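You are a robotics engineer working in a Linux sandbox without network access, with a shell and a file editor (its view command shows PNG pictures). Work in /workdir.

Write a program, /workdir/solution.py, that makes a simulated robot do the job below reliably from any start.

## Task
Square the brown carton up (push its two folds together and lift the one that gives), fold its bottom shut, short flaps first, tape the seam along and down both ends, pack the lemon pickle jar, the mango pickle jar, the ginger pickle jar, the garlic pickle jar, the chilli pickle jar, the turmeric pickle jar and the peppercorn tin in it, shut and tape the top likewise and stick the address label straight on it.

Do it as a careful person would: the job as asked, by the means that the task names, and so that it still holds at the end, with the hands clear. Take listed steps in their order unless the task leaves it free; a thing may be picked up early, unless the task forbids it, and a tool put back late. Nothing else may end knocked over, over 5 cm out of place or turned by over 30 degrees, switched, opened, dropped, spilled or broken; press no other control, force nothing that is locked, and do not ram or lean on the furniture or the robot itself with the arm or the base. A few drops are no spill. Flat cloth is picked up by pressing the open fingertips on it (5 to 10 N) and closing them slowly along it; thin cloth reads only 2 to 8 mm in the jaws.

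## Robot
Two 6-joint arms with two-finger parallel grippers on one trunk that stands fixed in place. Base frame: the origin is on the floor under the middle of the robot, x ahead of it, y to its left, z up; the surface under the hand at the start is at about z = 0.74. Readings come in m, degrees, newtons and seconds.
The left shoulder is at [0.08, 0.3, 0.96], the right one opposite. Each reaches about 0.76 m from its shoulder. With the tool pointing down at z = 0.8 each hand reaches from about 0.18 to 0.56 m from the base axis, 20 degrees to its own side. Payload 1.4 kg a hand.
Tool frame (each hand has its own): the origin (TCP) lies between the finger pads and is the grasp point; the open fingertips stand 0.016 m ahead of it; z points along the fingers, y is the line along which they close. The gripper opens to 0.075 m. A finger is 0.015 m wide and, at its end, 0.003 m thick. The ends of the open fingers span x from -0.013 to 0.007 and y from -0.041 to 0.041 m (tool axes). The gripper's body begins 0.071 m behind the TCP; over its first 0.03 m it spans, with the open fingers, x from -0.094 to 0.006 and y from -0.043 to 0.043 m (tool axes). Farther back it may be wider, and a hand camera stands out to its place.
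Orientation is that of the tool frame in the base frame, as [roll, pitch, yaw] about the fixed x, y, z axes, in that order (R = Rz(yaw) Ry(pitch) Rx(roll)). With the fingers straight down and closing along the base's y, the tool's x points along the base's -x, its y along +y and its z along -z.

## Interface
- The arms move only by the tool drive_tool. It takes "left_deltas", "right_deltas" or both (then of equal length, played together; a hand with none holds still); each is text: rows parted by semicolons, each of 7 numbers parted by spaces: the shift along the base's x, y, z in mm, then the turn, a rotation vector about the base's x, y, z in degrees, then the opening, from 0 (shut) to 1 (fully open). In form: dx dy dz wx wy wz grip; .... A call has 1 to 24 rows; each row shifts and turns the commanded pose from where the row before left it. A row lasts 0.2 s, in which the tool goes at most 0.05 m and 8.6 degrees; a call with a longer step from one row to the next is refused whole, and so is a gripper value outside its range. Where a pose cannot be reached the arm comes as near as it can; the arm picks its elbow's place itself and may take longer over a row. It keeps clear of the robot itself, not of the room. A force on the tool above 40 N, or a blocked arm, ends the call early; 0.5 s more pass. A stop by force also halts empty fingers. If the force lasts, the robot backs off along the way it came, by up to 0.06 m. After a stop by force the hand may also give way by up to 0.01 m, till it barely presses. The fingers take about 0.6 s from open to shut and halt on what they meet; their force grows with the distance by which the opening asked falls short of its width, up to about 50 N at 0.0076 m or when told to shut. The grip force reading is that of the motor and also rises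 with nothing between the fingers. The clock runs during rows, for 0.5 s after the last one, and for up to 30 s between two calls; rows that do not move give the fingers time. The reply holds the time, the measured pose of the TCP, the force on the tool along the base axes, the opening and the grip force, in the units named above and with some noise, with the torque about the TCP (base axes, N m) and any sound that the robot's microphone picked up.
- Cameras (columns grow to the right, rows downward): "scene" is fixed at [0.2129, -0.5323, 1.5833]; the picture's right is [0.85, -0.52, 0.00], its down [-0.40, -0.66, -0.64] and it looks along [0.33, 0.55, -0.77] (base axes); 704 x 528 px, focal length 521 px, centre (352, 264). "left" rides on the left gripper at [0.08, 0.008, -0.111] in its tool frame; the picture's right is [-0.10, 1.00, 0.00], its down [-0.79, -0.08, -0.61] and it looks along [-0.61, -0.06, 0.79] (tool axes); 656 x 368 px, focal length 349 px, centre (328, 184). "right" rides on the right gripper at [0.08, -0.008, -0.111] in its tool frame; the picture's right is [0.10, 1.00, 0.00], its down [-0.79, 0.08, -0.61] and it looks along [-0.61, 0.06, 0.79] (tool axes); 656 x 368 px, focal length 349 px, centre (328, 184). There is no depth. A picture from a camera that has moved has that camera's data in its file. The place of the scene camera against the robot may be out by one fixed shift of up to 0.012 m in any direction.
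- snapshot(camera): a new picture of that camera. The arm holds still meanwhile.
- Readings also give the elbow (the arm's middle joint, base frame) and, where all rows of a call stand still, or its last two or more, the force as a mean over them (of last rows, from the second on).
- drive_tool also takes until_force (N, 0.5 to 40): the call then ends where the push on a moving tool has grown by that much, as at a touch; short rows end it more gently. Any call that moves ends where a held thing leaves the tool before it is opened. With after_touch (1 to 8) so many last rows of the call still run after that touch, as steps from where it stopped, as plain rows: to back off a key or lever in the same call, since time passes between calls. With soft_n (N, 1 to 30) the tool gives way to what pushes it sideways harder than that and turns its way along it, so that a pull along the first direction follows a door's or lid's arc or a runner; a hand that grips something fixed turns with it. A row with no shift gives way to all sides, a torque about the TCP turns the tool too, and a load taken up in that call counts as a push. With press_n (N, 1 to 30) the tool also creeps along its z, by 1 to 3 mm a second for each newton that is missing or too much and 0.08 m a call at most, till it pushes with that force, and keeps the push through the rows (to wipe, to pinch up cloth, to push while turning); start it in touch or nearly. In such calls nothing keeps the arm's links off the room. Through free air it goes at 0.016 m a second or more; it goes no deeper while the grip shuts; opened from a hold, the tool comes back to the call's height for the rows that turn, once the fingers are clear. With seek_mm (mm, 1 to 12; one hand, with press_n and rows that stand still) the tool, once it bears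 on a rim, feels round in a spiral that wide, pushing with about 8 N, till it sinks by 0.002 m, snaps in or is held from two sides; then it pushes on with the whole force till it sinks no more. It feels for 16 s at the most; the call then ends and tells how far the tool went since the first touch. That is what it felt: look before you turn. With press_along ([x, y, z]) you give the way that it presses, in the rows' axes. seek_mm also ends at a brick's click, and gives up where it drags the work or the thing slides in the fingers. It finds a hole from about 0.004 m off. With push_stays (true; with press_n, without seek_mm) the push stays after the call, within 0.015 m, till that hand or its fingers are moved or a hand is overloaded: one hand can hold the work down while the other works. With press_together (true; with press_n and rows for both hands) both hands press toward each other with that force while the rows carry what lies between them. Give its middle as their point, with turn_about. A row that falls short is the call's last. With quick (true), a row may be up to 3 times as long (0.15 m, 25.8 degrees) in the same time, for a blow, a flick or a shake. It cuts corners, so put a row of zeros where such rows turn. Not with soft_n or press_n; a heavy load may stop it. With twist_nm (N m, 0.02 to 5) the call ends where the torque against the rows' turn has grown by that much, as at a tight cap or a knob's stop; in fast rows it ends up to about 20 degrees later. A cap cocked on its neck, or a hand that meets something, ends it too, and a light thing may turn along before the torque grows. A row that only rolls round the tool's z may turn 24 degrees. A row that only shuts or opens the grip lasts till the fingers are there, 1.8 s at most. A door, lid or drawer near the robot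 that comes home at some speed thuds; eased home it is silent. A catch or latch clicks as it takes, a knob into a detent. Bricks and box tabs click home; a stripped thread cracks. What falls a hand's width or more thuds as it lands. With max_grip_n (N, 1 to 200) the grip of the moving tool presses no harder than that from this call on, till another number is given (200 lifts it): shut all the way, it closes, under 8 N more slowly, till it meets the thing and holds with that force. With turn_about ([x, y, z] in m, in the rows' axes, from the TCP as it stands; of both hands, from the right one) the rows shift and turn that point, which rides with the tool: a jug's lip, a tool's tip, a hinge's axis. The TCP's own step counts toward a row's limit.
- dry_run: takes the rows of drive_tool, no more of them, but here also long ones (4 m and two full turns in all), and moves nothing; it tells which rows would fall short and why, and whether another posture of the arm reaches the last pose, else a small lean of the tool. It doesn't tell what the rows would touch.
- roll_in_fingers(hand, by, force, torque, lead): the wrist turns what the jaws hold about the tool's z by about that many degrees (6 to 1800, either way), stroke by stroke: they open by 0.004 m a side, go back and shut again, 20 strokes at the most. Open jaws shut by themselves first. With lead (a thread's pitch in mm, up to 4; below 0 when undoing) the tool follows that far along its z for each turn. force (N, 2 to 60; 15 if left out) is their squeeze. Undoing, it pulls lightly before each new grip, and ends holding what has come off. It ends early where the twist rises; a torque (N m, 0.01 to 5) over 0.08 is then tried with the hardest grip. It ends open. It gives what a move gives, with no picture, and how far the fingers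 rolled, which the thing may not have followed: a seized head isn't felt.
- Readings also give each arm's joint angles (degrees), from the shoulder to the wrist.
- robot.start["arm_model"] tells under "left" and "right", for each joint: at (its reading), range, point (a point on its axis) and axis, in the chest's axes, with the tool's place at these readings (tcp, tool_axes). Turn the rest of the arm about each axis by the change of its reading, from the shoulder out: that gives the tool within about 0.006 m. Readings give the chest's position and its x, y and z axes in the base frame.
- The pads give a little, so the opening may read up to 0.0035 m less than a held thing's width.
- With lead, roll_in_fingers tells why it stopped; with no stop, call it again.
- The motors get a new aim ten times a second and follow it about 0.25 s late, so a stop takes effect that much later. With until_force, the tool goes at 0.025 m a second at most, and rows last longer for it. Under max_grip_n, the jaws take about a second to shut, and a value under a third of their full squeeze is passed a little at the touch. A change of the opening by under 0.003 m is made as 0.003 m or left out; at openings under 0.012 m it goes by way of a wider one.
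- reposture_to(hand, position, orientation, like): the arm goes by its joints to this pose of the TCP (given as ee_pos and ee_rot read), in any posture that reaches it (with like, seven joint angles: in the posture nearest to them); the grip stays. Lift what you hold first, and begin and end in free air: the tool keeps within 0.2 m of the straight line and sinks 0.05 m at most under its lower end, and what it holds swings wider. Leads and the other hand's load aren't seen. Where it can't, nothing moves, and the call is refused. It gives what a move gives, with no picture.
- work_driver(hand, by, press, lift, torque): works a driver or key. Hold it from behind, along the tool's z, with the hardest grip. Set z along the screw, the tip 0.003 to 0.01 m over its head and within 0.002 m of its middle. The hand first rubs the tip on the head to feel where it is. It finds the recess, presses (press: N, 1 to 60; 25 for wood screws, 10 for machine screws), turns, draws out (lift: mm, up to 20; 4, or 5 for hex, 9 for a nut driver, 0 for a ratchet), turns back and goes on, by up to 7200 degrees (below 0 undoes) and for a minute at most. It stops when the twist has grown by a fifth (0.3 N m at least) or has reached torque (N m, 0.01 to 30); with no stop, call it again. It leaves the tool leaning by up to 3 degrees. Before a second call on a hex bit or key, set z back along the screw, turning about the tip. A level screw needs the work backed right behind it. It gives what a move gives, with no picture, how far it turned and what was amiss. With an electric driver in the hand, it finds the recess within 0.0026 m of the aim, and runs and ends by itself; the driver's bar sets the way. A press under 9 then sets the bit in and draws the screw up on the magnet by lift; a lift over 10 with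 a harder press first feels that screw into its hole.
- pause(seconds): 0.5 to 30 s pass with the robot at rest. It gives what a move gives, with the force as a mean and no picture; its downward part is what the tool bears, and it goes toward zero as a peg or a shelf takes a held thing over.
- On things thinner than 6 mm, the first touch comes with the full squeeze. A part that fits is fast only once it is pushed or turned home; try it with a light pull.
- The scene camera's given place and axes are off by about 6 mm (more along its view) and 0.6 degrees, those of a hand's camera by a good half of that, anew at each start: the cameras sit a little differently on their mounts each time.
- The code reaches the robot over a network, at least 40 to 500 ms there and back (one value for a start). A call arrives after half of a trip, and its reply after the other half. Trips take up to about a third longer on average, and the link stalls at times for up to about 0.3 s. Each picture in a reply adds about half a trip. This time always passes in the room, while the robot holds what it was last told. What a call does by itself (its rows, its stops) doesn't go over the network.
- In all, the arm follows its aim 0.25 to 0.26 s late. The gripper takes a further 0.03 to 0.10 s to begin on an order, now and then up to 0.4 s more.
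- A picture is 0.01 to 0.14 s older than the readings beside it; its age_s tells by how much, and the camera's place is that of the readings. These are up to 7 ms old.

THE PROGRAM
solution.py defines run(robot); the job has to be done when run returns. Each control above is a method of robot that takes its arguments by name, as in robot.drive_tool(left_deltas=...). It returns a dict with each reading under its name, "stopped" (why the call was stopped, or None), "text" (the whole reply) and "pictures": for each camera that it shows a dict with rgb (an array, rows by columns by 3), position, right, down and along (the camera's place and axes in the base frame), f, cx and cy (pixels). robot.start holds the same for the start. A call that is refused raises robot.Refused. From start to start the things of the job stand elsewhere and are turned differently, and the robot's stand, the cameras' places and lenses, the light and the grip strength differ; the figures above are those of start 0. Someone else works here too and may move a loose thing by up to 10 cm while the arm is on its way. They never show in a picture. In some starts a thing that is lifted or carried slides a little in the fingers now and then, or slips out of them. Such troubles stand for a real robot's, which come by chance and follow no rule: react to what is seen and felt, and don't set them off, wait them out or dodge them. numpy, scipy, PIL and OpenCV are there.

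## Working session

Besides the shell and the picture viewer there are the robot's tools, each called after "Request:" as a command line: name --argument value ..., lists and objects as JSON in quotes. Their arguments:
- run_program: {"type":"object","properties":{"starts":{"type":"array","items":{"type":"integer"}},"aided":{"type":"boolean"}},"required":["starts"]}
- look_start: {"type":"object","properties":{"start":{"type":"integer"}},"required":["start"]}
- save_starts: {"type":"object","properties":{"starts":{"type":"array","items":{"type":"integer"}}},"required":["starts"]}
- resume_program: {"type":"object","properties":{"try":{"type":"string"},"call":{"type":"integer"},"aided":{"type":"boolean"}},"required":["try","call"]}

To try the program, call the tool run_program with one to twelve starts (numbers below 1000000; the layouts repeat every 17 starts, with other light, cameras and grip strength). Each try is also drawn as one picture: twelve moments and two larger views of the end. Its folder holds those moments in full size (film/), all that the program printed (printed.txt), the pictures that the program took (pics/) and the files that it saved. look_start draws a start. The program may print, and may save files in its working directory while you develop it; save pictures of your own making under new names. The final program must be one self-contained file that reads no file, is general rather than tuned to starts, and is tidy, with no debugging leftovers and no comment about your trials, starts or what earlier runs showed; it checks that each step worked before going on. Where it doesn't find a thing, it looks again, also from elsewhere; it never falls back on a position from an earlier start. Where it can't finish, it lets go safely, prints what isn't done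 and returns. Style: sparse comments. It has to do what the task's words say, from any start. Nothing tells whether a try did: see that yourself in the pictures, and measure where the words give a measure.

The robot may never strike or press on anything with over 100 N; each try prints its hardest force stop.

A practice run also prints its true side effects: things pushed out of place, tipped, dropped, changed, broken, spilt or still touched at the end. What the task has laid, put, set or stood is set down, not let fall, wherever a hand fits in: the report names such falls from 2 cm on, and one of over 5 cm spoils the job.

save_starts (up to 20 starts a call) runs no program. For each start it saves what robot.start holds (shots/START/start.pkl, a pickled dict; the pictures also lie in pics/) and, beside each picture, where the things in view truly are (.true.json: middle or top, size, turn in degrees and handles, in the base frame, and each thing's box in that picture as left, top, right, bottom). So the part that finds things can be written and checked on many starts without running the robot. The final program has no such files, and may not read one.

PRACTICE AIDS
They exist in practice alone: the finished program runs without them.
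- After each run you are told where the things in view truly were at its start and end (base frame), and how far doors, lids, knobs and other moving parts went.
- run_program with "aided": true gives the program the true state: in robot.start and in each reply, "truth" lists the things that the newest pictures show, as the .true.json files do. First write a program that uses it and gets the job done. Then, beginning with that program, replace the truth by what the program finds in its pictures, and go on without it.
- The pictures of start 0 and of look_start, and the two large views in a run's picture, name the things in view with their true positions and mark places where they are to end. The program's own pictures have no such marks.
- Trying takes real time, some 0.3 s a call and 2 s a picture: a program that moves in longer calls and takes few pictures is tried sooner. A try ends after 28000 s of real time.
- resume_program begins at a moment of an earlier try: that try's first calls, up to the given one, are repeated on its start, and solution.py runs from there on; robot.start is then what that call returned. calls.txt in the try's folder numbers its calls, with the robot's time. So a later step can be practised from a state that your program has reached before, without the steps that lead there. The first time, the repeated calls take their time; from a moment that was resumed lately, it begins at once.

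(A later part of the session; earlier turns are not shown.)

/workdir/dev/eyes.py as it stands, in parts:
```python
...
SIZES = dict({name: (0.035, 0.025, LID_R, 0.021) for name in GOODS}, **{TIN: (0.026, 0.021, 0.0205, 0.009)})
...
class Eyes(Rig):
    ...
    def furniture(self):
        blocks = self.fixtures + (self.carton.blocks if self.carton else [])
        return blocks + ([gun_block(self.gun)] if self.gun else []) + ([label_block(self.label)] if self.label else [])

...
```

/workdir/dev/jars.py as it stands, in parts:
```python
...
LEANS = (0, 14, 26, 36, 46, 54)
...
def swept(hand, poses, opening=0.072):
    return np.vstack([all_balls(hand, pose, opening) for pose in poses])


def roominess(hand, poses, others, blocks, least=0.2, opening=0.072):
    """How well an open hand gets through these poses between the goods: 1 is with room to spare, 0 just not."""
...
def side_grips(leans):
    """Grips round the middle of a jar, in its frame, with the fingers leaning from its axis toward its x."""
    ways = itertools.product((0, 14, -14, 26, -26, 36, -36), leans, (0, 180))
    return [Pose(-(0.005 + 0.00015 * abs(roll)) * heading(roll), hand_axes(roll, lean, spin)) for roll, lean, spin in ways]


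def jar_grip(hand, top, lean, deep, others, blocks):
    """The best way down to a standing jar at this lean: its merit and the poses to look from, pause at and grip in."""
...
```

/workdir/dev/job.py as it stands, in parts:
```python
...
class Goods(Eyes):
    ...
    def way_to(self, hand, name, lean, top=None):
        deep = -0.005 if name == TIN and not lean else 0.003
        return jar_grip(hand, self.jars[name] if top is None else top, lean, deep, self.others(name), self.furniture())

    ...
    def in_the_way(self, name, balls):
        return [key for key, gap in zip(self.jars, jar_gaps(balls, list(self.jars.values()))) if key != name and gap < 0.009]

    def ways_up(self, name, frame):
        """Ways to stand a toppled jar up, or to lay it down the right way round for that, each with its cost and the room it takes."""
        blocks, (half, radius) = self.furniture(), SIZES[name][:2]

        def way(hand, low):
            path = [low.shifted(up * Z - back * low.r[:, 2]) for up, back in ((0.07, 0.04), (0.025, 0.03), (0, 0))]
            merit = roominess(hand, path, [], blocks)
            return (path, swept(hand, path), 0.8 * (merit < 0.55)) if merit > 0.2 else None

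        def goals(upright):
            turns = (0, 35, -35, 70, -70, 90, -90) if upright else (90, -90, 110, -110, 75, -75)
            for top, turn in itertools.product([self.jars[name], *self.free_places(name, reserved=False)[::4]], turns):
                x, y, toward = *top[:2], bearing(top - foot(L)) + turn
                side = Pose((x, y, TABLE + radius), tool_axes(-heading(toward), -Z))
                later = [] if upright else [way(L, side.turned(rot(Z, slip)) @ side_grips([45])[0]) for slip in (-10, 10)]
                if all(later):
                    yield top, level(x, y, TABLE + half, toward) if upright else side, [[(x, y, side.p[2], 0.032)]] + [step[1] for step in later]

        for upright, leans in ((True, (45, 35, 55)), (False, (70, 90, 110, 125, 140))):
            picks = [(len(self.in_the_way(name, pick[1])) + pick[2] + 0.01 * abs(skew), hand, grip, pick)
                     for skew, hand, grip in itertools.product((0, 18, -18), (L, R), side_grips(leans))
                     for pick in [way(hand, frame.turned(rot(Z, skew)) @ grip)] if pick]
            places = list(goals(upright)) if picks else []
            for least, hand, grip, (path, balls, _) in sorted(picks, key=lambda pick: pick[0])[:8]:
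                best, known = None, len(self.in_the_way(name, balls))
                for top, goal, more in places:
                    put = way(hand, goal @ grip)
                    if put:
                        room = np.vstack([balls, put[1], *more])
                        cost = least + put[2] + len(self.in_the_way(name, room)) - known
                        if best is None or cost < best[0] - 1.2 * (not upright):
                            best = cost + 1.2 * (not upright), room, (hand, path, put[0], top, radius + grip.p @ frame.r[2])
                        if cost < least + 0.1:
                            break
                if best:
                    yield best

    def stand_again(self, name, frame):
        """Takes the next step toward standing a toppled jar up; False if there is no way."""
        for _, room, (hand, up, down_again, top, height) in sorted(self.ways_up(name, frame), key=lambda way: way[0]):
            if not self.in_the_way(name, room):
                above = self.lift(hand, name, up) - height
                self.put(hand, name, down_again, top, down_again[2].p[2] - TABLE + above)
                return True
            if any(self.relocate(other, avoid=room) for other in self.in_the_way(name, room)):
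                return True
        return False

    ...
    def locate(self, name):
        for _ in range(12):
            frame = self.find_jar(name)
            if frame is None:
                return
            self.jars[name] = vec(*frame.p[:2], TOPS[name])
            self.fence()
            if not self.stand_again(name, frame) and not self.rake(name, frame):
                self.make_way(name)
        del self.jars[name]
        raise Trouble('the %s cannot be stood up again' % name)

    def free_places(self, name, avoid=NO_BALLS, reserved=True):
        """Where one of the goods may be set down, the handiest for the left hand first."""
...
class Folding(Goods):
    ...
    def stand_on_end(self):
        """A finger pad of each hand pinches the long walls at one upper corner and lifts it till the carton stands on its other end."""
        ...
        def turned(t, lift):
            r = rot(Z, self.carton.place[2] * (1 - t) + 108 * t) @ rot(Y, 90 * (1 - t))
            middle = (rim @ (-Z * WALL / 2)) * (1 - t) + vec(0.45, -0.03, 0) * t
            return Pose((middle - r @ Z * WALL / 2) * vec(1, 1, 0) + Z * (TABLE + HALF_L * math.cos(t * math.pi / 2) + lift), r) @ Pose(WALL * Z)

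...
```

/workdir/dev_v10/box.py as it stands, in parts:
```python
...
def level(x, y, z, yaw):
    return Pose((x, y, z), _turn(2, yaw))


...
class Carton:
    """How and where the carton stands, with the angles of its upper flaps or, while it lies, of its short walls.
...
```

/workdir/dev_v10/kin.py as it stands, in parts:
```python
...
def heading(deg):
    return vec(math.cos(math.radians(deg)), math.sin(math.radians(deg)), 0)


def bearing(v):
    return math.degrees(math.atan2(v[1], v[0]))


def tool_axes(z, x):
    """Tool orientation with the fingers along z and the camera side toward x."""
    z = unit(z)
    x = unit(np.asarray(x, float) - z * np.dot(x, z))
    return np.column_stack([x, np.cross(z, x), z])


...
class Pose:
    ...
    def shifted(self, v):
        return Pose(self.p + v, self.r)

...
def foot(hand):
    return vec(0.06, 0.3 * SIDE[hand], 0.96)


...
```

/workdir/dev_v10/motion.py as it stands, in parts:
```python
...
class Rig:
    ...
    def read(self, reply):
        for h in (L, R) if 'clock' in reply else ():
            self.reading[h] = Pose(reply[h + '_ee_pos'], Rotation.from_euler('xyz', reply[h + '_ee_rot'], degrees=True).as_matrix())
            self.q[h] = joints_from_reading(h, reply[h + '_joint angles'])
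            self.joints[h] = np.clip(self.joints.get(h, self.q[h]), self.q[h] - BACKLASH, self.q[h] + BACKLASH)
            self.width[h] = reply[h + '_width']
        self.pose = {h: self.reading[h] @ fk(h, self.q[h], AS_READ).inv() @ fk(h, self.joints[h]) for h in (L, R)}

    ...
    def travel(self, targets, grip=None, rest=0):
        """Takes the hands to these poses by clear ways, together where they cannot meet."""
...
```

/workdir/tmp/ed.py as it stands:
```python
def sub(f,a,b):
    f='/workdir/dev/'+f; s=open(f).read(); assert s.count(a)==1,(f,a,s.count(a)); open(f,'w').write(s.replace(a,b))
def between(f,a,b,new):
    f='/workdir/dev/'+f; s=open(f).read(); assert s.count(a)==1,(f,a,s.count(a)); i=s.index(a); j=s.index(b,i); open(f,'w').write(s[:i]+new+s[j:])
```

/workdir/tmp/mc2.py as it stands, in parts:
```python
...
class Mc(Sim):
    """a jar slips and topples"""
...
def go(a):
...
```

```bash
cd /workdir/tmp; cat fake.py; echo ------; cat mc.py; echo ------; cat mc2.py
```

```text
import sys,pickle,time,traceback; sys.path.insert(0,'/workdir/dev')
from job import *
from layouts import layout
np.set_printoptions(precision=3,suppress=True,linewidth=170)
GUN={0:(.34,-.387),1:(.29,-.437),2:(.34,-.487),5:(.34,-.387),6:(.34,-.387),11:(.34,-.437),13:(.39,-.337),14:(.34,-.387),16:(.39,-.387),4:(.39,-.437),7:(.29,-.437),12:(.39,-.437),10:(.39,-.437),15:(.39,-.337),3:(.34,-.337)}
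EDGE={11:0.482}
class Fake:
    class Refused(Exception): pass
    def __init__(s,start):
        st=pickle.load(open('/workdir/shots/%d/start.pkl'%start,'rb')); s.clock=0; s.low=99
        s.p={h:Pose(st[h+'_ee_pos'],Rotation.from_euler('xyz',st[h+'_ee_rot'],degrees=True).as_matrix()) for h in (L,R)}; s.w={L:.075,R:.075}; s.obj={L:0,R:0}; s.start=s.reply()
    def reply(s):
        d={'clock':s.clock,'stopped':None,'text':''}
        for h in (L,R):
            d[h+'_ee_pos']=s.p[h].p; d[h+'_ee_rot']=Rotation.from_matrix(s.p[h].r).as_euler('xyz',degrees=True); d[h+'_joint angles']=reading_from_joints(h,ik(h,s.p[h])[0]); d[h+'_width']=max(s.w[h],s.obj[h])
        return d
    def drive_tool(s,**a):
        rows={h:[np.array(r.split(),float) for r in a[h+'_deltas'].split(';')] for h in (L,R) if h+'_deltas' in a}
        for i in range(len(next(iter(rows.values())))):
            for h in rows:
                r=rows[h][i]; s.p[h]=Pose(s.p[h].p+r[:3]/1000,rexp(np.radians(r[3:6]))@s.p[h].r); s.w[h]=r[6]*.075; s.low=min(s.low,ik(h,s.p[h])[1])
            s.clock+=.2
        s.clock+=.8
        return s.reply()
    def reposture_to(s,**a): return s.reply()
import job; job.lid_near=lambda v,n,t:t; _loaded=job.loaded
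class Sim(Job):
    def __init__(s,start):
        super().__init__(Fake(start)); s.T=layout(start); s.n=start; s.moves=[]
    def survey(s):
        for pair in zip(SURVEY[L][::-1], SURVEY[R]):
            s.travel({h: Pose(point, hand_axes(*axes)) for h, (point, axes) in zip((L, R), pair)}, grip={L: 0, R: 0}, rest=1)
        T=s.T; EDGE.setdefault(s.n,max(0.47,max(T[n]['centre'][1] for n in GOODS)+0.04)); c=T.get('brown carton') or {'centre':[.43,-.02],'yaw':-85}
        s.carton=Carton(LYING,(*c['centre'][:2],c['yaw']+180),[2]); s.guesses=[s.carton]
        s.jars={n:vec(*T[n]['centre'][:2],TOPS[n]) for n in GOODS}; l=T['address label']
        s.edge=EDGE.get(s.n,0.47); s.label=level(*l['centre'][:2],LABEL_Z,l['yaw']+90); s.gun=level(*GUN.get(s.n,(.34,-.387)),.769,0); s.fixtures[0]=(Pose((0.5, s.gun.p[1] - 0.45, TABLE)), vec(0.4, 0.3, 0.16)); s.fence()
    def look(s,name): return None
    def check_lid(s,hand,name): return s.jars[name]
    def seat_of_gun(s): return TAPE_GRIP
    def label_on_carton(s): s.travel(WATCH); s.nl=getattr(s,"nl",0)+1; return s.nl>1 and s.carton.frame@level(0,0.034,0.002,0)
    def note_lids(s,view,lost=None): return dict(s.jars)
    def find_gun(s,views,guess=None): pass
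    def find_label(s,views): pass
    def fit_carton(s,views,guesses): s.guesses=[s.carton]; return True
    def report(s,*a): pass
    def take(s,hand,name,lean):
        s.robot.obj[hand]=.045; s.moves.append('%s%s%d'%(hand[0].upper()*(hand==R),name[:2],lean)); return super().take(hand,name,lean)
    def jaws(s,h,g,force=200):
        if g: s.robot.obj[h]=0
        elif force==200: s.robot.obj[h]=.021 if h==R else .003
        super().jaws(h,g,force)
    def square(s):
        job.loaded=lambda h,p,f,point=None: (_loaded(h,p,f), p)[1]
        d=np.linalg.norm
        class N:
            def __getattr__(s_,k): return getattr(np,k)
        try:
            s.sq=True; super().square()
        finally: job.loaded=_loaded; s.sq=False
    sq=False
    def tip(s,h): return super().tip(h)-(0.006*s.carton.frame.r[:,0] if s.sq else 0)
    def stand_up(s): s.robot.obj[L]=.003; super().stand_up()
    def ready_gun(s):
        super().ready_gun(); b=moved(s.gun,GUN_BALLS); s.moves.append("[gun %.0f]"%(1e3*clearance(b[:,:3],b[:,3],s.carton.blocks)))
    def swing(s,targets,*a,**k):
        if R in targets and s.held.get(R) is CARRIED_GUN:
            qs=[ik(R,p)[0] for p in [s.aim[R]]+targets[R]]; lo=9
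            for a_,b_ in zip(qs,qs[1:]):
                for t in np.linspace(0,1,25):
                    p=fk(R,a_+(b_-a_)*t); g=p@HOLD.inv(); p=p.shifted(p.p-gun_command(g).p); b=moved(p@HOLD.inv(),GUN_BALLS)
                    lo=min(lo,clearance(b[:,:3],b[:,3],s.carton.blocks+[label_block(s.label)]))
            s.moves.append('<%d:%.0f>'%(len(qs)-1,lo*1e3))
        super().swing(targets,*a,**k)
    def roll_tape(s): s.heard='rip snap'; super().roll_tape()
def go(n):
    s=Sim(n); t=time.time(); out=[]
    for what,step in STEPS:
        s.robot.low=99
        try: getattr(s,step.__name__)()
        except Trouble as e:
            tb=[f for f in traceback.extract_tb(e.__traceback__) if 'job.py' in f.filename]
            out.append('FAIL %s: %s %s'%(what,e,[f.lineno for f in tb])); break
        if s.robot.low<2: out.append('%s %.0f'%(step.__name__,s.robot.low))
    return '%d cpu %.0f robot %.0f %s | %s'%(n,time.time()-t,s.robot.clock,' '.join(s.moves),'; '.join(out))
if __name__=='__main__':
    from multiprocessing import Pool
    with Pool(2) as p:
        for r in p.imap(go,[int(a) for a in sys.argv[1:]] or range(17)): print(r,flush=True)
------
import sys; from fake import *
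class Mc(Sim):
    """a jar is moved while the hand is on its way to it"""
    def __init__(s,start,seed):
        super().__init__(start); s.rng=np.random.default_rng(seed*100+start); s.k=0; s.when=int(s.rng.integers(0,3)) if s.rng.random()<.7 else int(s.rng.integers(0,9)); s.log=''; s.foot=s.rng.uniform(.63,.75)
    def take(s,hand,name,lean):
        s.k+=1
        if s.k-1==s.when:
            top=s.jars[name]; s.foot=max([s.foot]+[t[0]+.04 for t in s.jars.values() if t[1]<.2])
            for _ in range(200):
                p=top+s.rng.uniform(.04,.1)*heading(s.rng.uniform(0,360))
                if min([np.linalg.norm((p-t)[:2]) for n,t in s.jars.items() if n!=name]+[1])>.062 and .29<p[0]<(s.foot-.03 if p[1]<.26 else .7) and p[1]<s.edge-.03 and clearance((p*vec(1,1,0)+(TABLE+.005)*Z)[None],np.zeros(1),[s.carton.bounds])>.035: break
            else: p=top
            s.log='%s %s->%s'%(name[:3],np.round(top[:2],3),np.round(p[:2],3)); s.moves.append('*')
            s.travel({hand: s.way_to(hand, name, lean)[1][0]}, grip={hand: 1}, rest=1)
            s.moved_to(name,p); return None
        return super().take(hand,name,lean)
    def moved_to(s,name,p):
        s.jars[name]=p
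    def find_jar(s,name): pass
def go(a):
    n,seed=a; s=Mc(n,seed); t=time.time(); out=[]
    for what,step in STEPS[:10]:
        s.robot.low=99
        if step.__name__=='turn_over': s.carton=Carton(UPRIGHT,TURNING); s.guesses=[s.carton]; continue
        if step.__name__ in ('ready_gun','tape'):
            if step.__name__=='tape': s.carton=s.carton.folded(90,90,90,90)
            continue
        if step.__name__=='fold_top' and s.k>=0: break
        try: getattr(s,step.__name__)()
        except Trouble as e:
            tb=[f for f in traceback.extract_tb(e.__traceback__) if 'job.py' in f.filename]
            out.append('FAIL %s: %s %s'%(what,e,[f.lineno for f in tb])); break
    return '%d/%d cpu %.0f %s %s | %s'%(n,seed,time.time()-t,s.log,' '.join(s.moves),'; '.join(out))
if __name__=='__main__':
    from multiprocessing import Pool
    jobs=[tuple(map(int,a.split('/'))) for a in sys.argv[1:] if '/' in a] or [(n,seed) for seed in range(int(sys.argv[1]),int(sys.argv[2])) for n in range(17)]
    with Pool(2) as p:
        for r in p.imap(go,jobs): print(r,flush=True)
------
import sys; from fake import *
class Mc(Sim):
    """a jar slips and topples"""
    def __init__(s,start,seed):
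        super().__init__(start); s.rng=np.random.default_rng(seed*100+start); s.k=0; s.when=int(s.rng.integers(0,7)); s.log=''; s.foot=s.rng.uniform(.63,.75); s.lie={}; s.looks=0; s.rel=None
    def lift(s,hand,name,path,shift=0*X):
        s.robot.obj[hand]=.045; top=s.jars[name]
        if name in s.lie: s.rel=path[2].inv()@s.lie.pop(name); s.moves.append(hand[0].upper()+'!'); return super().lift(hand,name,path,shift)
        height=super().lift(hand,name,path,shift); s.k+=1; s.rel=None
        if s.k-1==s.when:
            s.foot=max([s.foot]+[t[0]+.04 for t in list(s.jars.values())+[top] if t[1]<.2])
            for _ in range(500):
                p=top+s.rng.uniform(.02,.1)*heading(s.rng.uniform(0,360)); ax=heading(s.rng.uniform(0,360)); ends=np.array([p+d*ax for d in (-.015,0,.015)])
                if min([np.linalg.norm((ends-t)[:,:2],axis=1).min() for t in s.jars.values()]+[1])>.053 and .29<p[0]<(s.foot-.03 if p[1]<.26 else .7) and p[1]<s.edge-.03 and clearance((p*vec(1,1,0)+(TABLE+.005)*Z)[None],np.zeros(1),[s.carton.bounds])>.035: break
            s.lie[name]=Pose((*p[:2],TABLE+SIZES[name][1]),tool_axes(ax,-Z)); s.robot.obj[hand]=0
            s.log='%s %s lid %.0f'%(name[:3],np.round(p[:2],3),bearing(ax)); s.moves.append('*')
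            raise Trouble('slip')
        return height
    def put(s,hand,name,path,top,height):
        if s.rel:
            f=path[2]@s.rel; s.rel=None
            if f.r[2,2]<.5: s.lie[name]=f; s.moves.append('laid')
        super().put(hand,name,path,top,height)
    def rake(s,name,frame,*a):
        k=len(s.moves); ok=super().rake(name,frame,*a)
        if ok and k==len(s.moves):
            s.moves.append('rake'); f=frame.shifted(.022*unit((s.aim[L]@TIP-frame.p)*vec(1,1,0))); s.lie[name]=f
            if min([np.linalg.norm((np.array([f@(d*Z) for d in (-.015,0,.015)])-t)[:,:2],axis=1).min() for n,t in s.jars.items() if n!=name]+[1])<.046: s.moves.append('BUMP')
        return ok
    def find_jar(s,name): s.looks+=1; s.travel(WATCH); return s.lie.get(name)
    def check_lid(s,hand,name): return None if name in s.lie else s.jars[name]
    def survives(s,action):
        try: action(s); return True
        except Trouble as e:
            if str(e)!='slip': s.moves.append('[%s]'%str(e)[:28])
            return False
def go(a):
    n,seed=a; s=Mc(n,seed); t=time.time(); out=[]
    for what,step in STEPS[:9]:
        if step.__name__=='turn_over': s.carton=Carton(UPRIGHT,TURNING); s.guesses=[s.carton]; continue
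        if step.__name__ in ('ready_gun','tape'):
            if step.__name__=='tape': s.carton=s.carton.folded(90,90,90,90)
            continue
        if not s.attempt(lambda j: getattr(j,step.__name__)()): out.append('FAIL '+what); break
    return '%d/%d cpu %.0f looks %d %s %s | %s'%(n,seed,time.time()-t,s.looks,s.log,' '.join(s.moves),'; '.join(out))
if __name__=='__main__':
    from multiprocessing import Pool
    jobs=[tuple(map(int,a.split('/'))) for a in sys.argv[1:] if '/' in a] or [(n,seed) for seed in range(int(sys.argv[1]),int(sys.argv[2])) for n in range(17)]
    with Pool(2) as p:
        for r in p.imap(go,jobs): print(r,flush=True)
```

```bash
cd /workdir/tmp; export OMP_NUM_THREADS=1; python - <<'E'
import re
s=open('fake.py').read()
s=s.replace("""    def roll_tape(s):""","""    def stand_on_end(s):
        try: super().stand_on_end()
        except Trouble: s.carton=Carton(ON_END,TURNING); s.guesses=[s.carton]; s.travel(WATCH)
    def roll_tape(s):""")
open('fake.py','w').write(s)
E
time python mc2.py 0/1; cat > d01.py <<'E'
from mc2 import *
import mc2
old=Mc.put
def put(s,hand,name,path,top,height):
    print('put',hand,name,np.round(top,3)); old(s,hand,name,path,top,height)
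Mc.put=put
om=Mc.make_way
def mw(s,name):
    print('make_way',name,{k[:3]:np.round(v[:2],3) for k,v in s.jars.items()}, [round(s.way_to(L,name,l)[0],2) for l in LEANS], [round(s.way_to(R,name,l)[0],2) for l in LEANS]); om(s,name)
Mc.make_way=mw
print(go((0,1)))
E
python d01.py
```

```text
0/1 cpu 7 looks 2 gin [0.403 0.421] lid -151 ch36 le0 le35 ma46 ma0 gi46 * gi46 L! pe0 ga0 tu0 pe0 tu0 ch0 ch0 ga0 [there is no room to take the] [there is no room to take the] [there is no room to take the] [there is no room to take the] | FAIL pack the goods
put left chilli pickle jar [0.495 0.4   0.81 ]
put left lemon pickle jar [0.515 0.32  0.81 ]
put left mango pickle jar [0.515 0.32  0.81 ]
put left ginger pickle jar [0.432 0.452 0.81 ]
put left ginger pickle jar [0.475 0.14  0.81 ]
make_way ginger pickle jar {'gar': array([0.304, 0.289]), 'tur': array([0.412, 0.331]), 'pep': array([0.55 , 0.165]), 'chi': array([0.495, 0.4  ]), 'gin': array([0.475, 0.14 ])} [np.float64(-0.15), np.float64(-0.09), np.float64(-0.5), np.float64(-0.51), np.float64(-0.23), np.float64(0.17)] [-1.0, -1.0, -1.0, np.float64(-0.96), -1.0, -1.0]
put left peppercorn tin [0.515 0.32  0.792]
make_way ginger pickle jar {'gar': array([0.304, 0.289]), 'tur': array([0.412, 0.331]), 'chi': array([0.495, 0.4  ]), 'gin': array([0.475, 0.14 ]), 'pep': array([0.515, 0.32 ])} [np.float64(-0.15), np.float64(-0.09), np.float64(-0.5), np.float64(-0.51), np.float64(-0.23), np.float64(0.17)] [-1.0, -1.0, -1.0, np.float64(-0.96), -1.0, -1.0]
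put left garlic pickle jar [0.415 0.42  0.81 ]
make_way ginger pickle jar {'tur': array([0.412, 0.331]), 'chi': array([0.495, 0.4  ]), 'gin': array([0.475, 0.14 ]), 'pep': array([0.515, 0.32 ]), 'gar': array([0.415, 0.42 ])} [np.float64(-0.15), np.float64(-0.09), np.float64(-0.5), np.float64(-0.51), np.float64(-0.23), np.float64(0.17)] [-1.0, -1.0, -1.0, np.float64(-0.96), -1.0, -1.0]
put left turmeric pickle jar [0.335 0.4   0.81 ]
make_way ginger pickle jar {'chi': array([0.495, 0.4  ]), 'gin': array([0.475, 0.14 ]), 'pep': array([0.515, 0.32 ]), 'gar': array([0.415, 0.42 ]), 'tur': array([0.335, 0.4  ])} [np.float64(-0.15), np.float64(-0.09), np.float64(-0.5), np.float64(-0.51), np.float64(-0.23), np.float64(0.17)] [-1.0, -1.0, -1.0, np.float64(-0.96), -1.0, -1.0]
put left peppercorn tin [0.435 0.34  0.792]
make_way ginger pickle jar {'chi': array([0.495, 0.4  ]), 'gin': array([0.475, 0.14 ]), 'gar': array([0.415, 0.42 ]), 'tur': array([0.335, 0.4  ]), 'pep': array([0.435, 0.34 ])} [np.float64(-0.15), np.float64(-0.09), np.float64(-0.5), np.float64(-0.51), np.float64(-0.23), np.float64(0.17)] [-1.0, -1.0, -1.0, np.float64(-0.96), -1.0, -1.0]
put left turmeric pickle jar [0.515 0.32  0.81 ]
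make_way ginger pickle jar {'chi': array([0.495, 0.4  ]), 'gin': array([0.475, 0.14 ]), 'gar': array([0.415, 0.42 ]), 'pep': array([0.435, 0.34 ]), 'tur': array([0.515, 0.32 ])} [np.float64(-0.15), np.float64(-0.09), np.float64(-0.5), np.float64(-0.51), np.float64(-0.23), np.float64(0.17)] [-1.0, -1.0, -1.0, np.float64(-0.96), -1.0, -1.0]
put left chilli pickle jar [0.335 0.4   0.81 ]
make_way ginger pickle jar {'gin': array([0.475, 0.14 ]), 'gar': array([0.415, 0.42 ]), 'pep': array([0.435, 0.34 ]), 'tur': array([0.515, 0.32 ]), 'chi': array([0.335, 0.4  ])} [np.float64(-0.15), np.float64(-0.09), np.float64(-0.5), np.float64(-0.51), np.float64(-0.23), np.float64(0.17)] [-1.0, -1.0, -1.0, np.float64(-0.96), -1.0, -1.0]
put left chilli pickle jar [0.495 0.4   0.81 ]
make_way ginger pickle jar {'gin': array([0.475, 0.14 ]), 'gar': array([0.415, 0.42 ]), 'pep': array([0.435, 0.34 ]), 'tur': array([0.515, 0.32 ]), 'chi': array([0.495, 0.4  ])} [np.float64(-0.15), np.float64(-0.09), np.float64(-0.5), np.float64(-0.51), np.float64(-0.23), np.float64(0.17)] [-1.0, -1.0, -1.0, np.float64(-0.96), -1.0, -1.0]
put left garlic pickle jar [0.335 0.4   0.81 ]
make_way ginger pickle jar {'gin': array([0.475, 0.14 ]), 'pep': array([0.435, 0.34 ]), 'tur': array([0.515, 0.32 ]), 'chi': array([0.495, 0.4  ]), 'gar': array([0.335, 0.4  ])} [np.float64(-0.15), np.float64(-0.09), np.float64(-0.5), np.float64(-0.51), np.float64(-0.23), np.float64(0.17)] [-1.0, -1.0, -1.0, np.float64(-0.96), -1.0, -1.0]
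make_way ginger pickle jar {'gin': array([0.475, 0.14 ]), 'pep': array([0.435, 0.34 ]), 'tur': array([0.515, 0.32 ]), 'chi': array([0.495, 0.4  ]), 'gar': array([0.335, 0.4  ])} [np.float64(-0.15), np.float64(-0.09), np.float64(-0.5), np.float64(-0.51), np.float64(-0.23), np.float64(0.17)] [-1.0, -1.0, -1.0, np.float64(-0.96), -1.0, -1.0]
make_way ginger pickle jar {'gin': array([0.475, 0.14 ]), 'pep': array([0.435, 0.34 ]), 'tur': array([0.515, 0.32 ]), 'chi': array([0.495, 0.4  ]), 'gar': array([0.335, 0.4  ])} [np.float64(-0.15), np.float64(-0.09), np.float64(-0.5), np.float64(-0.51), np.float64(-0.23), np.float64(0.17)] [-1.0, -1.0, -1.0, np.float64(-0.96), -1.0, -1.0]
make_way ginger pickle jar {'gin': array([0.475, 0.14 ]), 'pep': array([0.435, 0.34 ]), 'tur': array([0.515, 0.32 ]), 'chi': array([0.495, 0.4  ]), 'gar': array([0.335, 0.4  ])} [np.float64(-0.15), np.float64(-0.09), np.float64(-0.5), np.float64(-0.51), np.float64(-0.23), np.float64(0.17)] [-1.0, -1.0, -1.0, np.float64(-0.96), -1.0, -1.0]
0/1 cpu 7 looks 2 gin [0.403 0.421] lid -151 ch36 le0 le35 ma46 ma0 gi46 * gi46 L! pe0 ga0 tu0 pe0 tu0 ch0 ch0 ga0 [there is no room to take the] [there is no room to take the] [there is no room to take the] [there is no room to take the] | FAIL pack the goods
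real	0m7.093s
user	0m7.004s
sys	0m0.074s
```

```bash
cd /workdir; cat dev/jars.py dev/shape.py dev/box.py
```

```text
from box import *

# Places in the carton: along, across, how far along it is entered, the lean of the hand, and the side to which its camera points.
SLOTS = [(-0.081, 0, -0.069, 35, X), (0.081, 0, 0.069, 0, X), (-0.047, 0.051, -0.014, 0, Y), (-0.047, -0.051, -0.014, 0, -Y),
         (0.045, 0.051, 0.036, 0, Y), (0.045, -0.051, 0.036, 0, -Y), (0.002, 0, 0.002, 0, X)]
FLOOR = TABLE + 0.009
LEANS = (0, 14, 26, 36, 46, 54)


def jar_block(top):
    return Pose(top * vec(1, 1, 0.5) + Z * TABLE / 2), vec(0.022, 0.022, (top[2] - TABLE) / 2)


def jar_gaps(balls, tops):
    """The least distance of balls from each of some standing jars, given by the middles of their lids."""
    d = balls[:, None, :3] - np.reshape(tops, (-1, 3))
    return (np.hypot(np.maximum(np.hypot(d[..., 0], d[..., 1]) - 0.025, 0), np.maximum(d[..., 2], 0)) - balls[:, 3:]).min(0, initial=1)


def swept(hand, poses, opening=0.072):
    return np.vstack([all_balls(hand, pose, opening) for pose in poses])


def roominess(hand, poses, others, blocks, least=0.2, opening=0.072):
    """How well an open hand gets through these poses between the goods: 1 is with room to spare, 0 just not."""
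    merit = min(min(ik(hand, pose)[1] for pose in poses) / 10, 1)
    if merit <= least:
        return -1.0
    balls = swept(hand, poses, opening)
    return min(merit, jar_gaps(balls, others).min(initial=clearance(balls[:, :3], balls[:, 3], blocks + [TOP, TRUNK])) / 0.016)


def side_grips(leans):
    """Grips round the middle of a jar, in its frame, with the fingers leaning from its axis toward its x."""
    ways = itertools.product((0, 14, -14, 26, -26, 36, -36), leans, (0, 180))
    return [Pose(-(0.005 + 0.00015 * abs(roll)) * heading(roll), hand_axes(roll, lean, spin)) for roll, lean, spin in ways]


def jar_grip(hand, top, lean, deep, others, blocks):
    """The best way down to a standing jar at this lean: its merit and the poses to look from, pause at and grip in."""
    best = -1.0, None
    for yaw in range(-105, 106, 15) if lean == 0 else range(-45, 46, 15):
        toward = bearing(top - foot(hand)) + yaw
        pose = Pose(top - Z * (deep + 0.0001 * lean), down(toward, lean))
        path = [Pose(pose.p + (0.035 + 0.0005 * lean) * Z - (0.01 + 0.001 * lean) * pose.r[:, 2], down(toward, 0.7 * lean)),
                pose.shifted(0.035 * Z - 0.01 * pose.r[:, 2]), pose]
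        merit = roominess(hand, path[1:], others, blocks, max(best[0], 0.2)) - 0.0005 * abs(yaw)
        best = max(best, (merit, path), key=lambda way: way[0])
    return best
from kin import *
import functools
import heapq
import itertools

TRUNK = (Pose((0.045, 0, 0.86)), vec(0.115, 0.48, 0.03))
TOP = (Pose((0.5, 0, TABLE - 0.5)), vec(0.34, 1.0, 0.5))
NO_BALLS = np.zeros((0, 4))


@functools.lru_cache(None)
def tool_balls(opening):
    """Balls (x, y, z, radius) that cover the gripper and its camera, in the tool's frame."""
    balls = []
    for side in (-1, 1):
        for back, reach, rib in ((0.002, 0.008, 0.003), (0.015, 0.014, 0.005), (0.03, 0.023, 0.008), (0.045, 0.035, 0.012),
                                 (0.06, 0.052, 0.016), (0.078, 0.08, 0.02)):
            r = rib / 2 + 0.001
            balls += [(x, side * (opening + rib) / 2, 0.016 - back, r) for x in np.linspace(0.007 - r, r - reach, 2 + int(reach / 0.02))]
    balls += [(x, y, -0.086, 0.016) for x in (-0.009, -0.044, -0.079) for y in (-0.03, 0, 0.03)]
    balls += [(-0.044, 0, z, 0.036) for z in (-0.11, -0.14, -0.166)]
    return np.array(balls + [(0.02, 0, -0.11, 0.008), (0.045, 0, -0.11, 0.008), (0.08, 0, -0.111, 0.02)])


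def moved(pose, balls):
    return np.column_stack([pose @ balls[:, :3], balls[:, 3]])


def hand_balls(pose, opening):
    return moved(pose, tool_balls(round(opening, 3)))


def link_balls(points, axes):
    _, shoulder, elbow, pitch, wrist, _ = points
    knee = elbow + 0.06 * np.cross(rot(axes[2], FORE_TILT) @ unit(pitch - elbow), axes[2])
    balls = [(*(shoulder + (elbow - shoulder) * t), 0.045) for t in (0.3, 0.55, 0.8, 1.0)]
    balls += [(*(knee + (pitch - knee) * t), 0.04) for t in (0.15, 0.45, 0.75)]
    return np.array(balls + [(*pitch, 0.045), (*(pitch + wrist) / 2, 0.045), (*wrist, 0.045), (*(wrist + 0.06 * axes[4]), 0.04)])


def arm_balls(hand, pose):
    return link_balls(*chain(hand, ik(hand, pose)[0])[1:])


def all_balls(hand, pose, opening=0.0):
    return np.vstack([hand_balls(pose, opening), arm_balls(hand, pose)])


def gap(a, b):
    return (np.linalg.norm(a[:, None, :3] - b[None, :, :3], axis=2) - a[:, None, 3] - b[None, :, 3]).min()


def clearances(points, radii, blocks):
    """The least distance of balls from each of the blocks, which are a frame and its half sizes."""
    origins, axes, halves = (np.array(part) for part in zip(*((f.p, f.r, half) for f, half in blocks)))
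    d = np.abs(np.einsum('...nbi,bij->...nbj', points[..., None, :] - origins, axes)) - halves
    return (np.linalg.norm(np.maximum(d, 0), axis=-1) + np.minimum(d.max(-1), 0) - radii[:, None]).min(-2)


def clearance(points, radii, blocks):
    return clearances(points, radii, blocks).min(-1)


def room_for(hand, poses, blocks, opening=0.075):
    balls = np.vstack([all_balls(hand, pose, opening) for pose in poses])
    return clearance(balls[:, :3], balls[:, 3], blocks)


def beyond(point, normal):
    """The half space on the far side of an upright plane, as a block."""
    return Pose(point + normal, np.column_stack([normal, np.cross(Z, normal), Z])), vec(1, 2, 2)


def board(front, left=0.24):
    """The instruction board at the back of the table, as a block."""
    return Pose((front + 0.25, (left - 0.24) / 2, 0.9), rot(Y, 8)), vec(0.23, (left + 0.24) / 2, 0.18)


def eased(hand, pose, margin=8.0, about=TIP):
    """The pose, turned about a point of the tool as little as keeps the joints off their limits and the camera off the trunk."""
    def lack(turned):
        q, least = ik(hand, turned)
        lens = np.maximum(np.abs(turned @ vec(0.08, 0, -0.111) - TRUNK[0].p) - TRUNK[1], 0)
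        return np.maximum(margin - np.r_[q - Q_LOW, Q_HIGH - q, least, 600 * (np.linalg.norm(lens) - 0.036)], 0)

    def misfit(v):
        return np.r_[np.degrees(v), 8 * lack(pose.turned(rexp(v), pose @ about))]

    if not lack(pose).any():
        return pose
    return pose.turned(rexp(least_squares(misfit, np.zeros(3), x_scale=0.1, max_nfev=40).x), pose @ about)


def route(hand, start, goal, blocks, other, opening, held=NO_BALLS, spare=0.025):
    """Poses to swing through from start to goal, clear of the blocks and the other arm; None if there is no way."""
    carried = np.vstack([tool_balls(round(opening, 3)), held])
    weight = vec(1, 1, 0.7, 0.4, 0.35, 0.25)

    def room(q):
        pose, points, axes = chain(hand, q)
        arm = link_balls(points, axes)
        balls = np.vstack([moved(pose, carried), arm[4:]])
        arms = gap(np.vstack([balls, arm[:4]]), other) - 0.025, gap(balls[:len(carried)], arm[:3])
        return np.r_[clearances(balls[:, :3], balls[:, 3], blocks + [TRUNK, TOP]), arms]

    ends = [ik(hand, pose)[0] for pose in (start, goal)]
    near = [np.minimum(free, np.clip(free.min(), 0.01, spare)) - 0.002 for free in map(room, ends)]
    if gap(moved(goal, carried), other) < 0:
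        return None

    def fits(q):
        needed = np.minimum(*(least + 0.0008 * np.linalg.norm((q - end) * weight) for least, end in zip(near, ends)))
        return (room(q) > np.minimum(needed, spare)).all()

    def clear(a, b):
        ts = np.linspace(0, 1, 3 + int(np.linalg.norm((b - a) * weight) / 2.2))[1:-1]
        return all(fits(a + (b - a) * t) for t in ts[np.argsort(np.arange(len(ts)) * 0.618 % 1)])

    if clear(*ends):
        return [goal]
    nodes, random = list(ends), np.random.default_rng(0)
    for pose, q in zip((start, goal), ends):
        away = [d * way for d in (0.04, 0.09, 0.15) for way in (Z, -pose.r[:, 2], unit(Z - pose.r[:, 2] + 1e-6))]
        nodes += [ik(hand, pose.shifted(v))[0] for v in away] + [q - vec(0, d, 0, 0, 0, 0) for d in (12, 24, 36)]
    known = {}
    for batch in range(4):
        for _ in range(40 * batch):
            t = random.choice([0, random.random(), 1])
            nodes.append(ends[0] + (ends[1] - ends[0]) * t + random.normal((0, -18, 0, 0, 0, 0), 15) * random.random() * 1.6)
        nodes = ends + [q for q in nodes[2:] if min((q - Q_LOW).min(), (Q_HIGH - q).min()) > 5 and fits(q)]
        length = np.linalg.norm((np.array(nodes)[:, None] - np.array(nodes)) * weight, axis=2) + 6
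        queue, done = [(0.0, 0.0, [0])], set()
        while queue:
            _, cost, path = heapq.heappop(queue)
            i = path[-1]
            if i in done:
                continue
            if i:
                key = (tuple(nodes[path[-2]]), tuple(nodes[i]))
                if key not in known:
                    known[key] = clear(nodes[path[-2]], nodes[i])
                if not known[key]:
                    continue
            if i == 1:
                return [fk(hand, nodes[k]) for k in path[1:-1]] + [goal]
            done.add(i)
            for k in np.r_[1, np.argsort(length[i])[1:14]]:
                if k not in done:
                    heapq.heappush(queue, (cost + length[i, k] + length[k, 1], cost + length[i, k], path + [k]))
    return None
from kin import *
from kin import _turn
from shape import *
HALF_L, HALF_W, WALL, FLAP = 0.11, 0.08, 0.096, 0.08
ENDS, SIDES = (X, -X), (Y, -Y)
LYING, BOTTOM_UP, ON_END, UPRIGHT = 'lying', 'bottom up', 'on end', 'upright'
# Where the carton stands (x, y, heading of its seam) for both hands to reach its bottom, its inside and its top.
BOTTOM_WORK, TURNING, PACKING, TOP_WORK = (0.437, -0.087, 130), (0.46, -0.06, 146), (0.375, 0.05, 143), (0.457, -0.06, 141)
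TAPING = {BOTTOM_UP: (0.436, -0.072, 134), UPRIGHT: (0.453, -0.06, 139)}
LABEL_Z = TABLE + 0.075


def hand_axes(toward, lean, spin=0.0):
    return down(toward, lean) @ rot(Z, spin)


def level(x, y, z, yaw):
    return Pose((x, y, z), _turn(2, yaw))


def flap_frame(box, out, angle):
    """A flap's frame: origin mid-hinge, x along the hinge, y toward its free edge, z out of its outer face."""
    a = math.radians(angle)
    hinge = out * (HALF_L - 0.002) - 0.004 * Z if out[0] else out * (HALF_W - 0.002)
    up, normal = Z * math.cos(a) - out * math.sin(a), out * math.cos(a) + Z * math.sin(a)
    return box @ Pose(hinge, np.column_stack([(-out[1], out[0], 0), up, normal]))


def standing_quads(angles, depth, floor):
    quads = []
    for out, angle in zip(ENDS + SIDES, angles):
        a = math.radians(angle)
        hinge = out * HALF_L - 0.004 * Z if out[0] else out * HALF_W
        half = (HALF_W if out[0] else HALF_L) * vec(-out[1], out[0], 0)
        edge = hinge + (FLAP + 0.001) * (Z * math.cos(a) - out * math.sin(a))
        low = hinge * vec(1, 1, 0) - depth * Z
        quads += [(low - half, low + half, hinge + half, hinge - half), (hinge - 0.97 * half, hinge + 0.97 * half, edge + 0.97 * half, edge - 0.97 * half)]
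    return np.array(quads + floor * [(*quads[0][:2], *quads[2][:2])])


def lying_quads(angle):
    a = math.radians(angle)
    rise = 2 * HALF_W * vec(-math.cos(a), 0, math.sin(a)) + 0.003 * Z
    ring = [vec(HALF_L, 0, 0.003), vec(-HALF_L, 0, 0.003), vec(-HALF_L, 0, 0.003) + rise, vec(HALF_L, 0, 0.003) + rise]
    wide = [(WALL / 2 + FLAP + extra) * Y for extra in (0.001, -0.003) * 2]
    return np.array([(p - w, p + w, q + w, q - w) for p, q, w in zip(ring, ring[1:] + ring[:1], wide)])


class Carton:
    """How and where the carton stands, with the angles of its upper flaps or, while it lies, of its short walls.

    Its frame lies in the middle of the upper rim, or of the wall that it lies on, with x along the long walls."""

    def __init__(self, stance, place, angles=(0, 0, 0, 0)):
        self.stance, self.place, self.angles = stance, np.array(place, float), np.array(angles, float)
        depth = WALL + (FLAP + 0.001 if stance == BOTTOM_UP else 0.002)
        self.frame = level(place[0], place[1], TABLE + {LYING: 0, ON_END: HALF_L}.get(stance, depth), place[2])
        if stance == ON_END:
            self.frame = self.frame @ Pose(r=rot(Y, 90))
        self.quads = self.frame @ (lying_quads(*angles) if stance == LYING else standing_quads(angles, depth, stance != BOTTOM_UP))

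    def moved(self, place):
        return Carton(self.stance, place, self.angles)

    def folded(self, *angles):
        return Carton(self.stance, self.place, angles)

    def angle_of(self, out):
        return self.angles[np.argmax(np.dot(ENDS + SIDES, out))]

    def with_flap(self, out, angle):
        return self.folded(*np.where(np.dot(ENDS + SIDES, out) > 0.5, angle, self.angles))

    def near(self, place, within, turned):
        return np.linalg.norm(self.place[:2] - place[:2]) < within and abs(self.place[2] - place[2]) < turned

    @property
    def bounds(self):
        corners = (self.frame.inv() @ self.quads).reshape(-1, 3)
        return self.frame @ Pose((corners.min(0) + corners.max(0)) / 2), np.ptp(corners, axis=0) / 2

    def blocks(self):
        sides = [(q.mean(0), q[1] - q[0], q[3] - q[0]) for q in self.quads]
        return [(Pose(middle, tool_axes(np.cross(a, b), a)), vec(np.linalg.norm(a), np.linalg.norm(b), 0.005) / 2) for middle, a, b in sides]


def corners(xs, ys, zs):
    return np.array(list(itertools.product(xs, ys, zs)))


LABEL = corners((-0.057, 0.057), (-0.038, 0.038), [0])


def feeder_solids(v):
    """The dark feeder and the label on it, whose middle and heading are given."""
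    label = level(v[0], v[1], LABEL_Z, v[2])
    return [label @ corners((-0.027, 0.082), (-0.058, 0.058), (TABLE - LABEL_Z, -0.001)), label @ LABEL]


def label_block(label):
    return label @ Pose((0.012, 0, -0.037)), vec(0.07, 0.058, 0.038)
```

```bash
cd /workdir/tmp; export OMP_NUM_THREADS=1; cat ed.py; python - <<'E'
from ed import *
between('job.py','    def ways_up(self, name, frame):','    def stand_again(self, name, frame):','''    def ways_up(self, name, frame):
        """Ways to stand a toppled jar up, or to lay it down the right way round for that, each with its cost and the room it takes."""
        blocks, (half, radius) = self.furniture(), SIZES[name][:2]
        tops = [top for top in (self.jars[name], *self.free_places(name, reserved=False)[::4])
                if any(jar_grip(hand, top, lean, 0.003, [], blocks)[0] > 0.55 for hand in (L, R) for lean in LEANS)]

        def way(hand, low):
            path = [low.shifted(up * Z - back * low.r[:, 2]) for up, back in ((0.07, 0.04), (0.025, 0.03), (0, 0))]
            merit = roominess(hand, path, [], blocks)
            return Way(path, swept(hand, path), 0.8 * (merit < 0.55)) if merit > 0.2 else None

        def goals(upright):
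            for top, turn in itertools.product(tops, (0, 35, -35, 70, -70, 90, -90) if upright else (90, -90, 110, -110, 75, -75)):
                x, y, toward = *top[:2], bearing(top - foot(L)) + turn
                side = Pose((x, y, TABLE + radius), tool_axes(-heading(toward), -Z))
                later = [] if upright else [way(L, side.turned(rot(Z, slip)) @ side_grips([45])[0]) for slip in (-10, 10)]
                if all(later):
                    yield top, level(x, y, TABLE + half, toward) if upright else side, [[(*side.p, 0.032)], *(step.room for step in later)]

        def finish(hand, grip, pick, places):
            ways, least = [], len(self.in_the_way(name, pick.room))
            for top, goal, more in places:
                put = way(hand, goal @ grip)
                if put:
                    room = np.vstack([pick.room, put.room, *more])
                    ways.append((put.cost + len(self.in_the_way(name, room)), room, (hand, pick.path, put.path, top, radius + grip.p @ frame.r[2])))
                    if ways[-1][0] <= least:
                        break
            return sorted(ways, key=lambda way: way[0])[:1]

        for upright, leans, detour in ((True, (45, 35, 55), 0), (False, (70, 90, 110, 125, 140), 1.2)):
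            picks = [(pick.cost + 0.01 * abs(skew) + detour, hand, grip, pick)
                     for skew, hand, grip in itertools.product((0, 18, -18), (L, R), side_grips(leans))
                     for pick in [way(hand, frame.turned(rot(Z, skew)) @ grip)] if pick]
            places = list(goals(upright)) if picks else []
            for cost, hand, grip, pick in sorted(picks, key=lambda pick: pick[0] + len(self.in_the_way(name, pick[3].room)))[:8]:
                yield from ((cost + more, room, plan) for more, room, plan in finish(hand, grip, pick, places))

''')
sub('jars.py','LEANS = (0, 14, 26, 36, 46, 54)\n',"LEANS = (0, 14, 26, 36, 46, 54)\nWay = collections.namedtuple('Way', 'path room cost')\n")
E
grep -n "^import\|^from" ../dev/*.py | grep -i collections; sed -n '/def ways_up/,/def stand_again/p' ../dev/job.py | head -5;  (time python mc2.py 0 2) 2>&1 | cut -c1-200
```

```text
def sub(f,a,b):
    f='/workdir/dev/'+f; s=open(f).read(); assert s.count(a)==1,(f,a,s.count(a)); open(f,'w').write(s.replace(a,b))
def between(f,a,b,new):
    f='/workdir/dev/'+f; s=open(f).read(); assert s.count(a)==1,(f,a,s.count(a)); i=s.index(a); j=s.index(b,i); open(f,'w').write(s[:i]+new+s[j:])
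../dev/motion.py:3:import collections
    def ways_up(self, name, frame):
        """Ways to stand a toppled jar up, or to lay it down the right way round for that, each with its cost and the room it takes."""
        blocks, (half, radius) = self.furniture(), SIZES[name][:2]
        tops = [top for top in (self.jars[name], *self.free_places(name, reserved=False)[::4])
                if any(jar_grip(hand, top, lean, 0.003, [], blocks)[0] > 0.55 for hand in (L, R) for lean in LEANS)]
Traceback (most recent call last):
  File "/workdir/tmp/mc2.py", line 1, in <module>
    import sys; from fake import *
                ^^^^^^^^^^^^^^^^^^
  File "/workdir/tmp/fake.py", line 2, in <module>
    from job import *
  File "/workdir/dev/job.py", line 1, in <module>
    from eyes import *
  File "/workdir/dev/eyes.py", line 4, in <module>
    from jars import *
  File "/workdir/dev/jars.py", line 8, in <module>
    Way = collections.namedtuple('Way', 'path room cost')
          ^^^^^^^^^^^
NameError: name 'collections' is not defined. Did you forget to import 'collections'?

real	0m0.404s
user	0m0.356s
sys	0m0.048s
```

```bash
cd /workdir/tmp; export OMP_NUM_THREADS=1; sed -i '1a import collections' ../dev/jars.py;  (time python mc2.py 0 2) 2>&1 | cut -c1-200
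```

```text
0/0 cpu 10 looks 3 gin [0.359 0.394] lid -97 ch36 le0 le35 ma46 ma0 gi46 * gi46 tu0 L! gi0 ga0 ch0 tu0 pe0 | 
1/0 cpu 5 looks 2 gin [0.416 0.168] lid 112 pe36 ch36 le0 gi0 * L! gi0 le35 ma0 gi0 ga0 ch0 tu26 tu0 pe0 | 
2/0 cpu 5 looks 2 man [0.554 0.328] lid -144 pe0 gi0 ch0 le0 le35 ma0 * ma0 L! ma0 gi0 ga0 ch0 tu0 pe0 | 
3/0 cpu 11 looks 4 gin [0.302 0.358] lid 34 le54 gi0 ma0 le35 ma0 gi0 * gi0 tu0 L! laid L! gi0 ga0 ch26 ch0 tu0 pe36 pe0 | 
4/0 cpu 9 looks 4 gin [0.431 0.353] lid 63 ch0 gi0 ma0 le35 ma0 gi0 * gi0 tu0 L! laid L! gi0 ga0 ch0 tu0 pe0 | 
5/0 cpu 8 looks 3 man [0.501 0.3  ] lid 19 ch0 le0 ma0 le35 ma0 * ma0 L! laid L! ma0 gi0 ga36 ga0 ch0 tu0 pe36 pe0 | 
6/0 cpu 5 looks 2 chi [0.483 0.257] lid 119 tu26 ch0 ma0 ch0 * L! ch0 le35 ma0 gi26 gi0 ga0 ch0 tu0 pe36 pe0 | 
7/0 cpu 16 looks 8 lem [0.355 0.262] lid -4 pe36 ch36 tu0 le0 ga0 ma0 le35 * le35 tu0 gi26 pe0 ma14 ma14 L! laid L! le35 ma0 gi26 gi0 ga0 ch0 tu0 pe0 | 
8/0 cpu 18 looks 10 man [0.506 0.116] lid -47 gi36 ga0 ma0 ch0 le35 ma0 * ma0 ch0 rake rake tu0 pe0 gi0 ga0 L! laid L! ma0 gi0 ga0 ch0 tu0 pe0 | 
9/0 cpu 5 looks 2 gin [0.478 0.231] lid 175 ch46 ma26 gi0 * L! tu0 gi0 le0 Rpe36 pe14 gi26 le35 ma0 gi26 gi0 ga0 ch0 tu0 pe0 | 
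10/0 cpu 7 looks 2 man [0.366 0.39 ] lid -175 tu26 le0 ga0 ma0 le35 ma0 * ma0 L! ga0 ma46 ma0 gi0 ga0 ch26 ch0 tu0 pe46 pe0 | 
11/0 cpu 6 looks 2 chi [ 0.605 -0.058] lid 99 ch46 * L! ga26 ch0 pe0 le0 le35 ma0 gi0 ga0 ch0 tu36 tu0 pe0 | 
12/0 cpu 7 looks 3 gin [0.516 0.297] lid 126 tu46 ga26 pe0 le0 gi0 * L! laid L! gi0 le35 ma0 gi0 ga0 ch26 ch0 tu0 pe0 | 
13/0 cpu 9 looks 3 man [0.443 0.277] lid 1 ch36 gi0 le0 gi26 le35 ma36 ma0 * ma0 L! laid L! ma0 gi26 gi0 ga26 ga0 ch0 tu36 tu0 pe46 pe0 | 
14/0 cpu 4 looks 2 lem [0.491 0.205] lid -129 pe36 le0 * L! gi0 tu0 le35 ma0 gi0 ga14 ga0 ch0 tu0 pe0 | 
15/0 cpu 6 looks 2 gar [0.551 0.388] lid -154 pe46 gi0 le0 le35 ma0 gi0 ga0 * ga0 L! ga0 ch36 ch0 tu26 tu0 pe0 | 
16/0 cpu 6 looks 3 chi [0.53  0.305] lid -53 pe54 ch0 tu0 ch0 * L! laid L! ch0 le35 ma36 ma0 gi36 gi0 ga0 ch0 tu0 pe0 | 
0/1 cpu 6 looks 2 gin [0.403 0.421] lid -151 ch36 le0 le35 ma46 ma0 gi46 * gi46 L! gi0 ga0 ch0 tu0 pe0 | 
1/1 cpu 6 looks 3 lem [0.456 0.205] lid 20 pe36 ch36 le0 * L! laid L! le0 gi0 le35 ma0 gi0 ga0 ch0 tu26 tu0 pe0 | 
2/1 cpu 5 looks 2 lem [0.361 0.093] lid -157 pe0 gi0 ch0 le0 * L! le0 le35 ma0 gi0 ga0 ch0 tu0 pe0 | 
3/1 cpu 13 looks 7 lem [0.537 0.293] lid -51 le54 gi0 ma0 le35 * le35 ga0 tu0 ma0 ga0 L! laid L! le35 ma0 gi0 ga0 ch26 ch0 tu0 pe36 pe0 | 
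4/1 cpu 8 looks 3 man [0.468 0.24 ] lid 149 ch0 gi0 ma0 le35 ma0 * ma0 tu0 L! ma0 gi0 ga0 ch0 tu0 pe0 | 
5/1 cpu 5 looks 2 lem [0.408 0.295] lid 143 ch0 le0 * L! ma0 le35 ma0 gi0 ga36 ga0 ch0 tu0 pe36 pe0 | 
6/1 cpu 8 looks 4 chi [0.486 0.327] lid -13 tu26 ch0 ma0 ch0 * tu0 L! laid L! ch0 le35 ma0 gi26 gi0 ga0 ch0 tu0 pe36 pe0 | 
7/1 cpu 7 looks 2 pep [ 0.551 -0.118] lid 177 pe36 * L! ch36 tu0 le0 ga0 ma0 le35 ma0 gi0 ga0 ch0 tu0 pe36 pe0 | 
8/1 cpu 5 looks 2 gin [0.566 0.109] lid 86 gi36 * L! ga0 ma0 ch0 le35 ma0 gi0 ga0 ch0 tu0 pe0 | 
9/1 cpu 11 looks 4 tur [0.51  0.333] lid -179 ch46 ma26 gi0 tu0 * ga26 gi14 L! le0 Rpe36 pe0 le26 le35 ma0 gi14 gi0 ga26 ga0 ch0 tu0 pe0 | 
10/1 cpu 7 looks 3 lem [0.437 0.438] lid -107 tu26 le0 ga0 ma0 le35 * le35 gi0 L! le35 ma0 gi0 ga0 ch26 ch0 tu0 pe46 pe0 | 
11/1 cpu 5 looks 2 lem [0.317 0.165] lid -11 ch46 ga26 pe0 le0 * R! le0 le0 le35 ma0 gi0 ga0 ch46 ch0 tu36 tu0 pe0 | 
12/1 cpu 10 looks 4 gar [0.649 0.162] lid 28 tu46 ga26 * le0 L! laid L! pe0 ga0 gi0 le35 ma0 gi0 ga0 ch26 ch0 tu0 pe0 | 
13/1 cpu 6 looks 2 lem [0.338 0.228] lid 165 ch36 gi0 le0 * L! le0 gi26 le35 ma36 ma0 gi26 gi0 ga26 ga0 ch0 tu36 tu0 pe46 pe0 | 
14/1 cpu 7 looks 4 lem [0.376 0.292] lid -175 pe36 le0 * gi0 tu0 L! le0 le35 ma0 gi0 ga14 ga0 ch0 tu0 pe0 | 
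15/1 cpu 10 looks 4 man [0.421 0.328] lid 0 pe46 gi0 le0 le35 ma0 * ma0 ga0 L! laid L! ma0 gi0 ga0 ch36 ch0 tu26 tu0 pe0 | 
16/1 cpu 6 looks 2 chi [0.562 0.192] lid -177 pe54 ch0 * L! ch0 tu0 ch0 le35 ma36 ma0 gi36 gi0 ga0 ch0 tu0 pe0 | 

real	2m11.933s
user	4m19.886s
sys	0m0.417s
```

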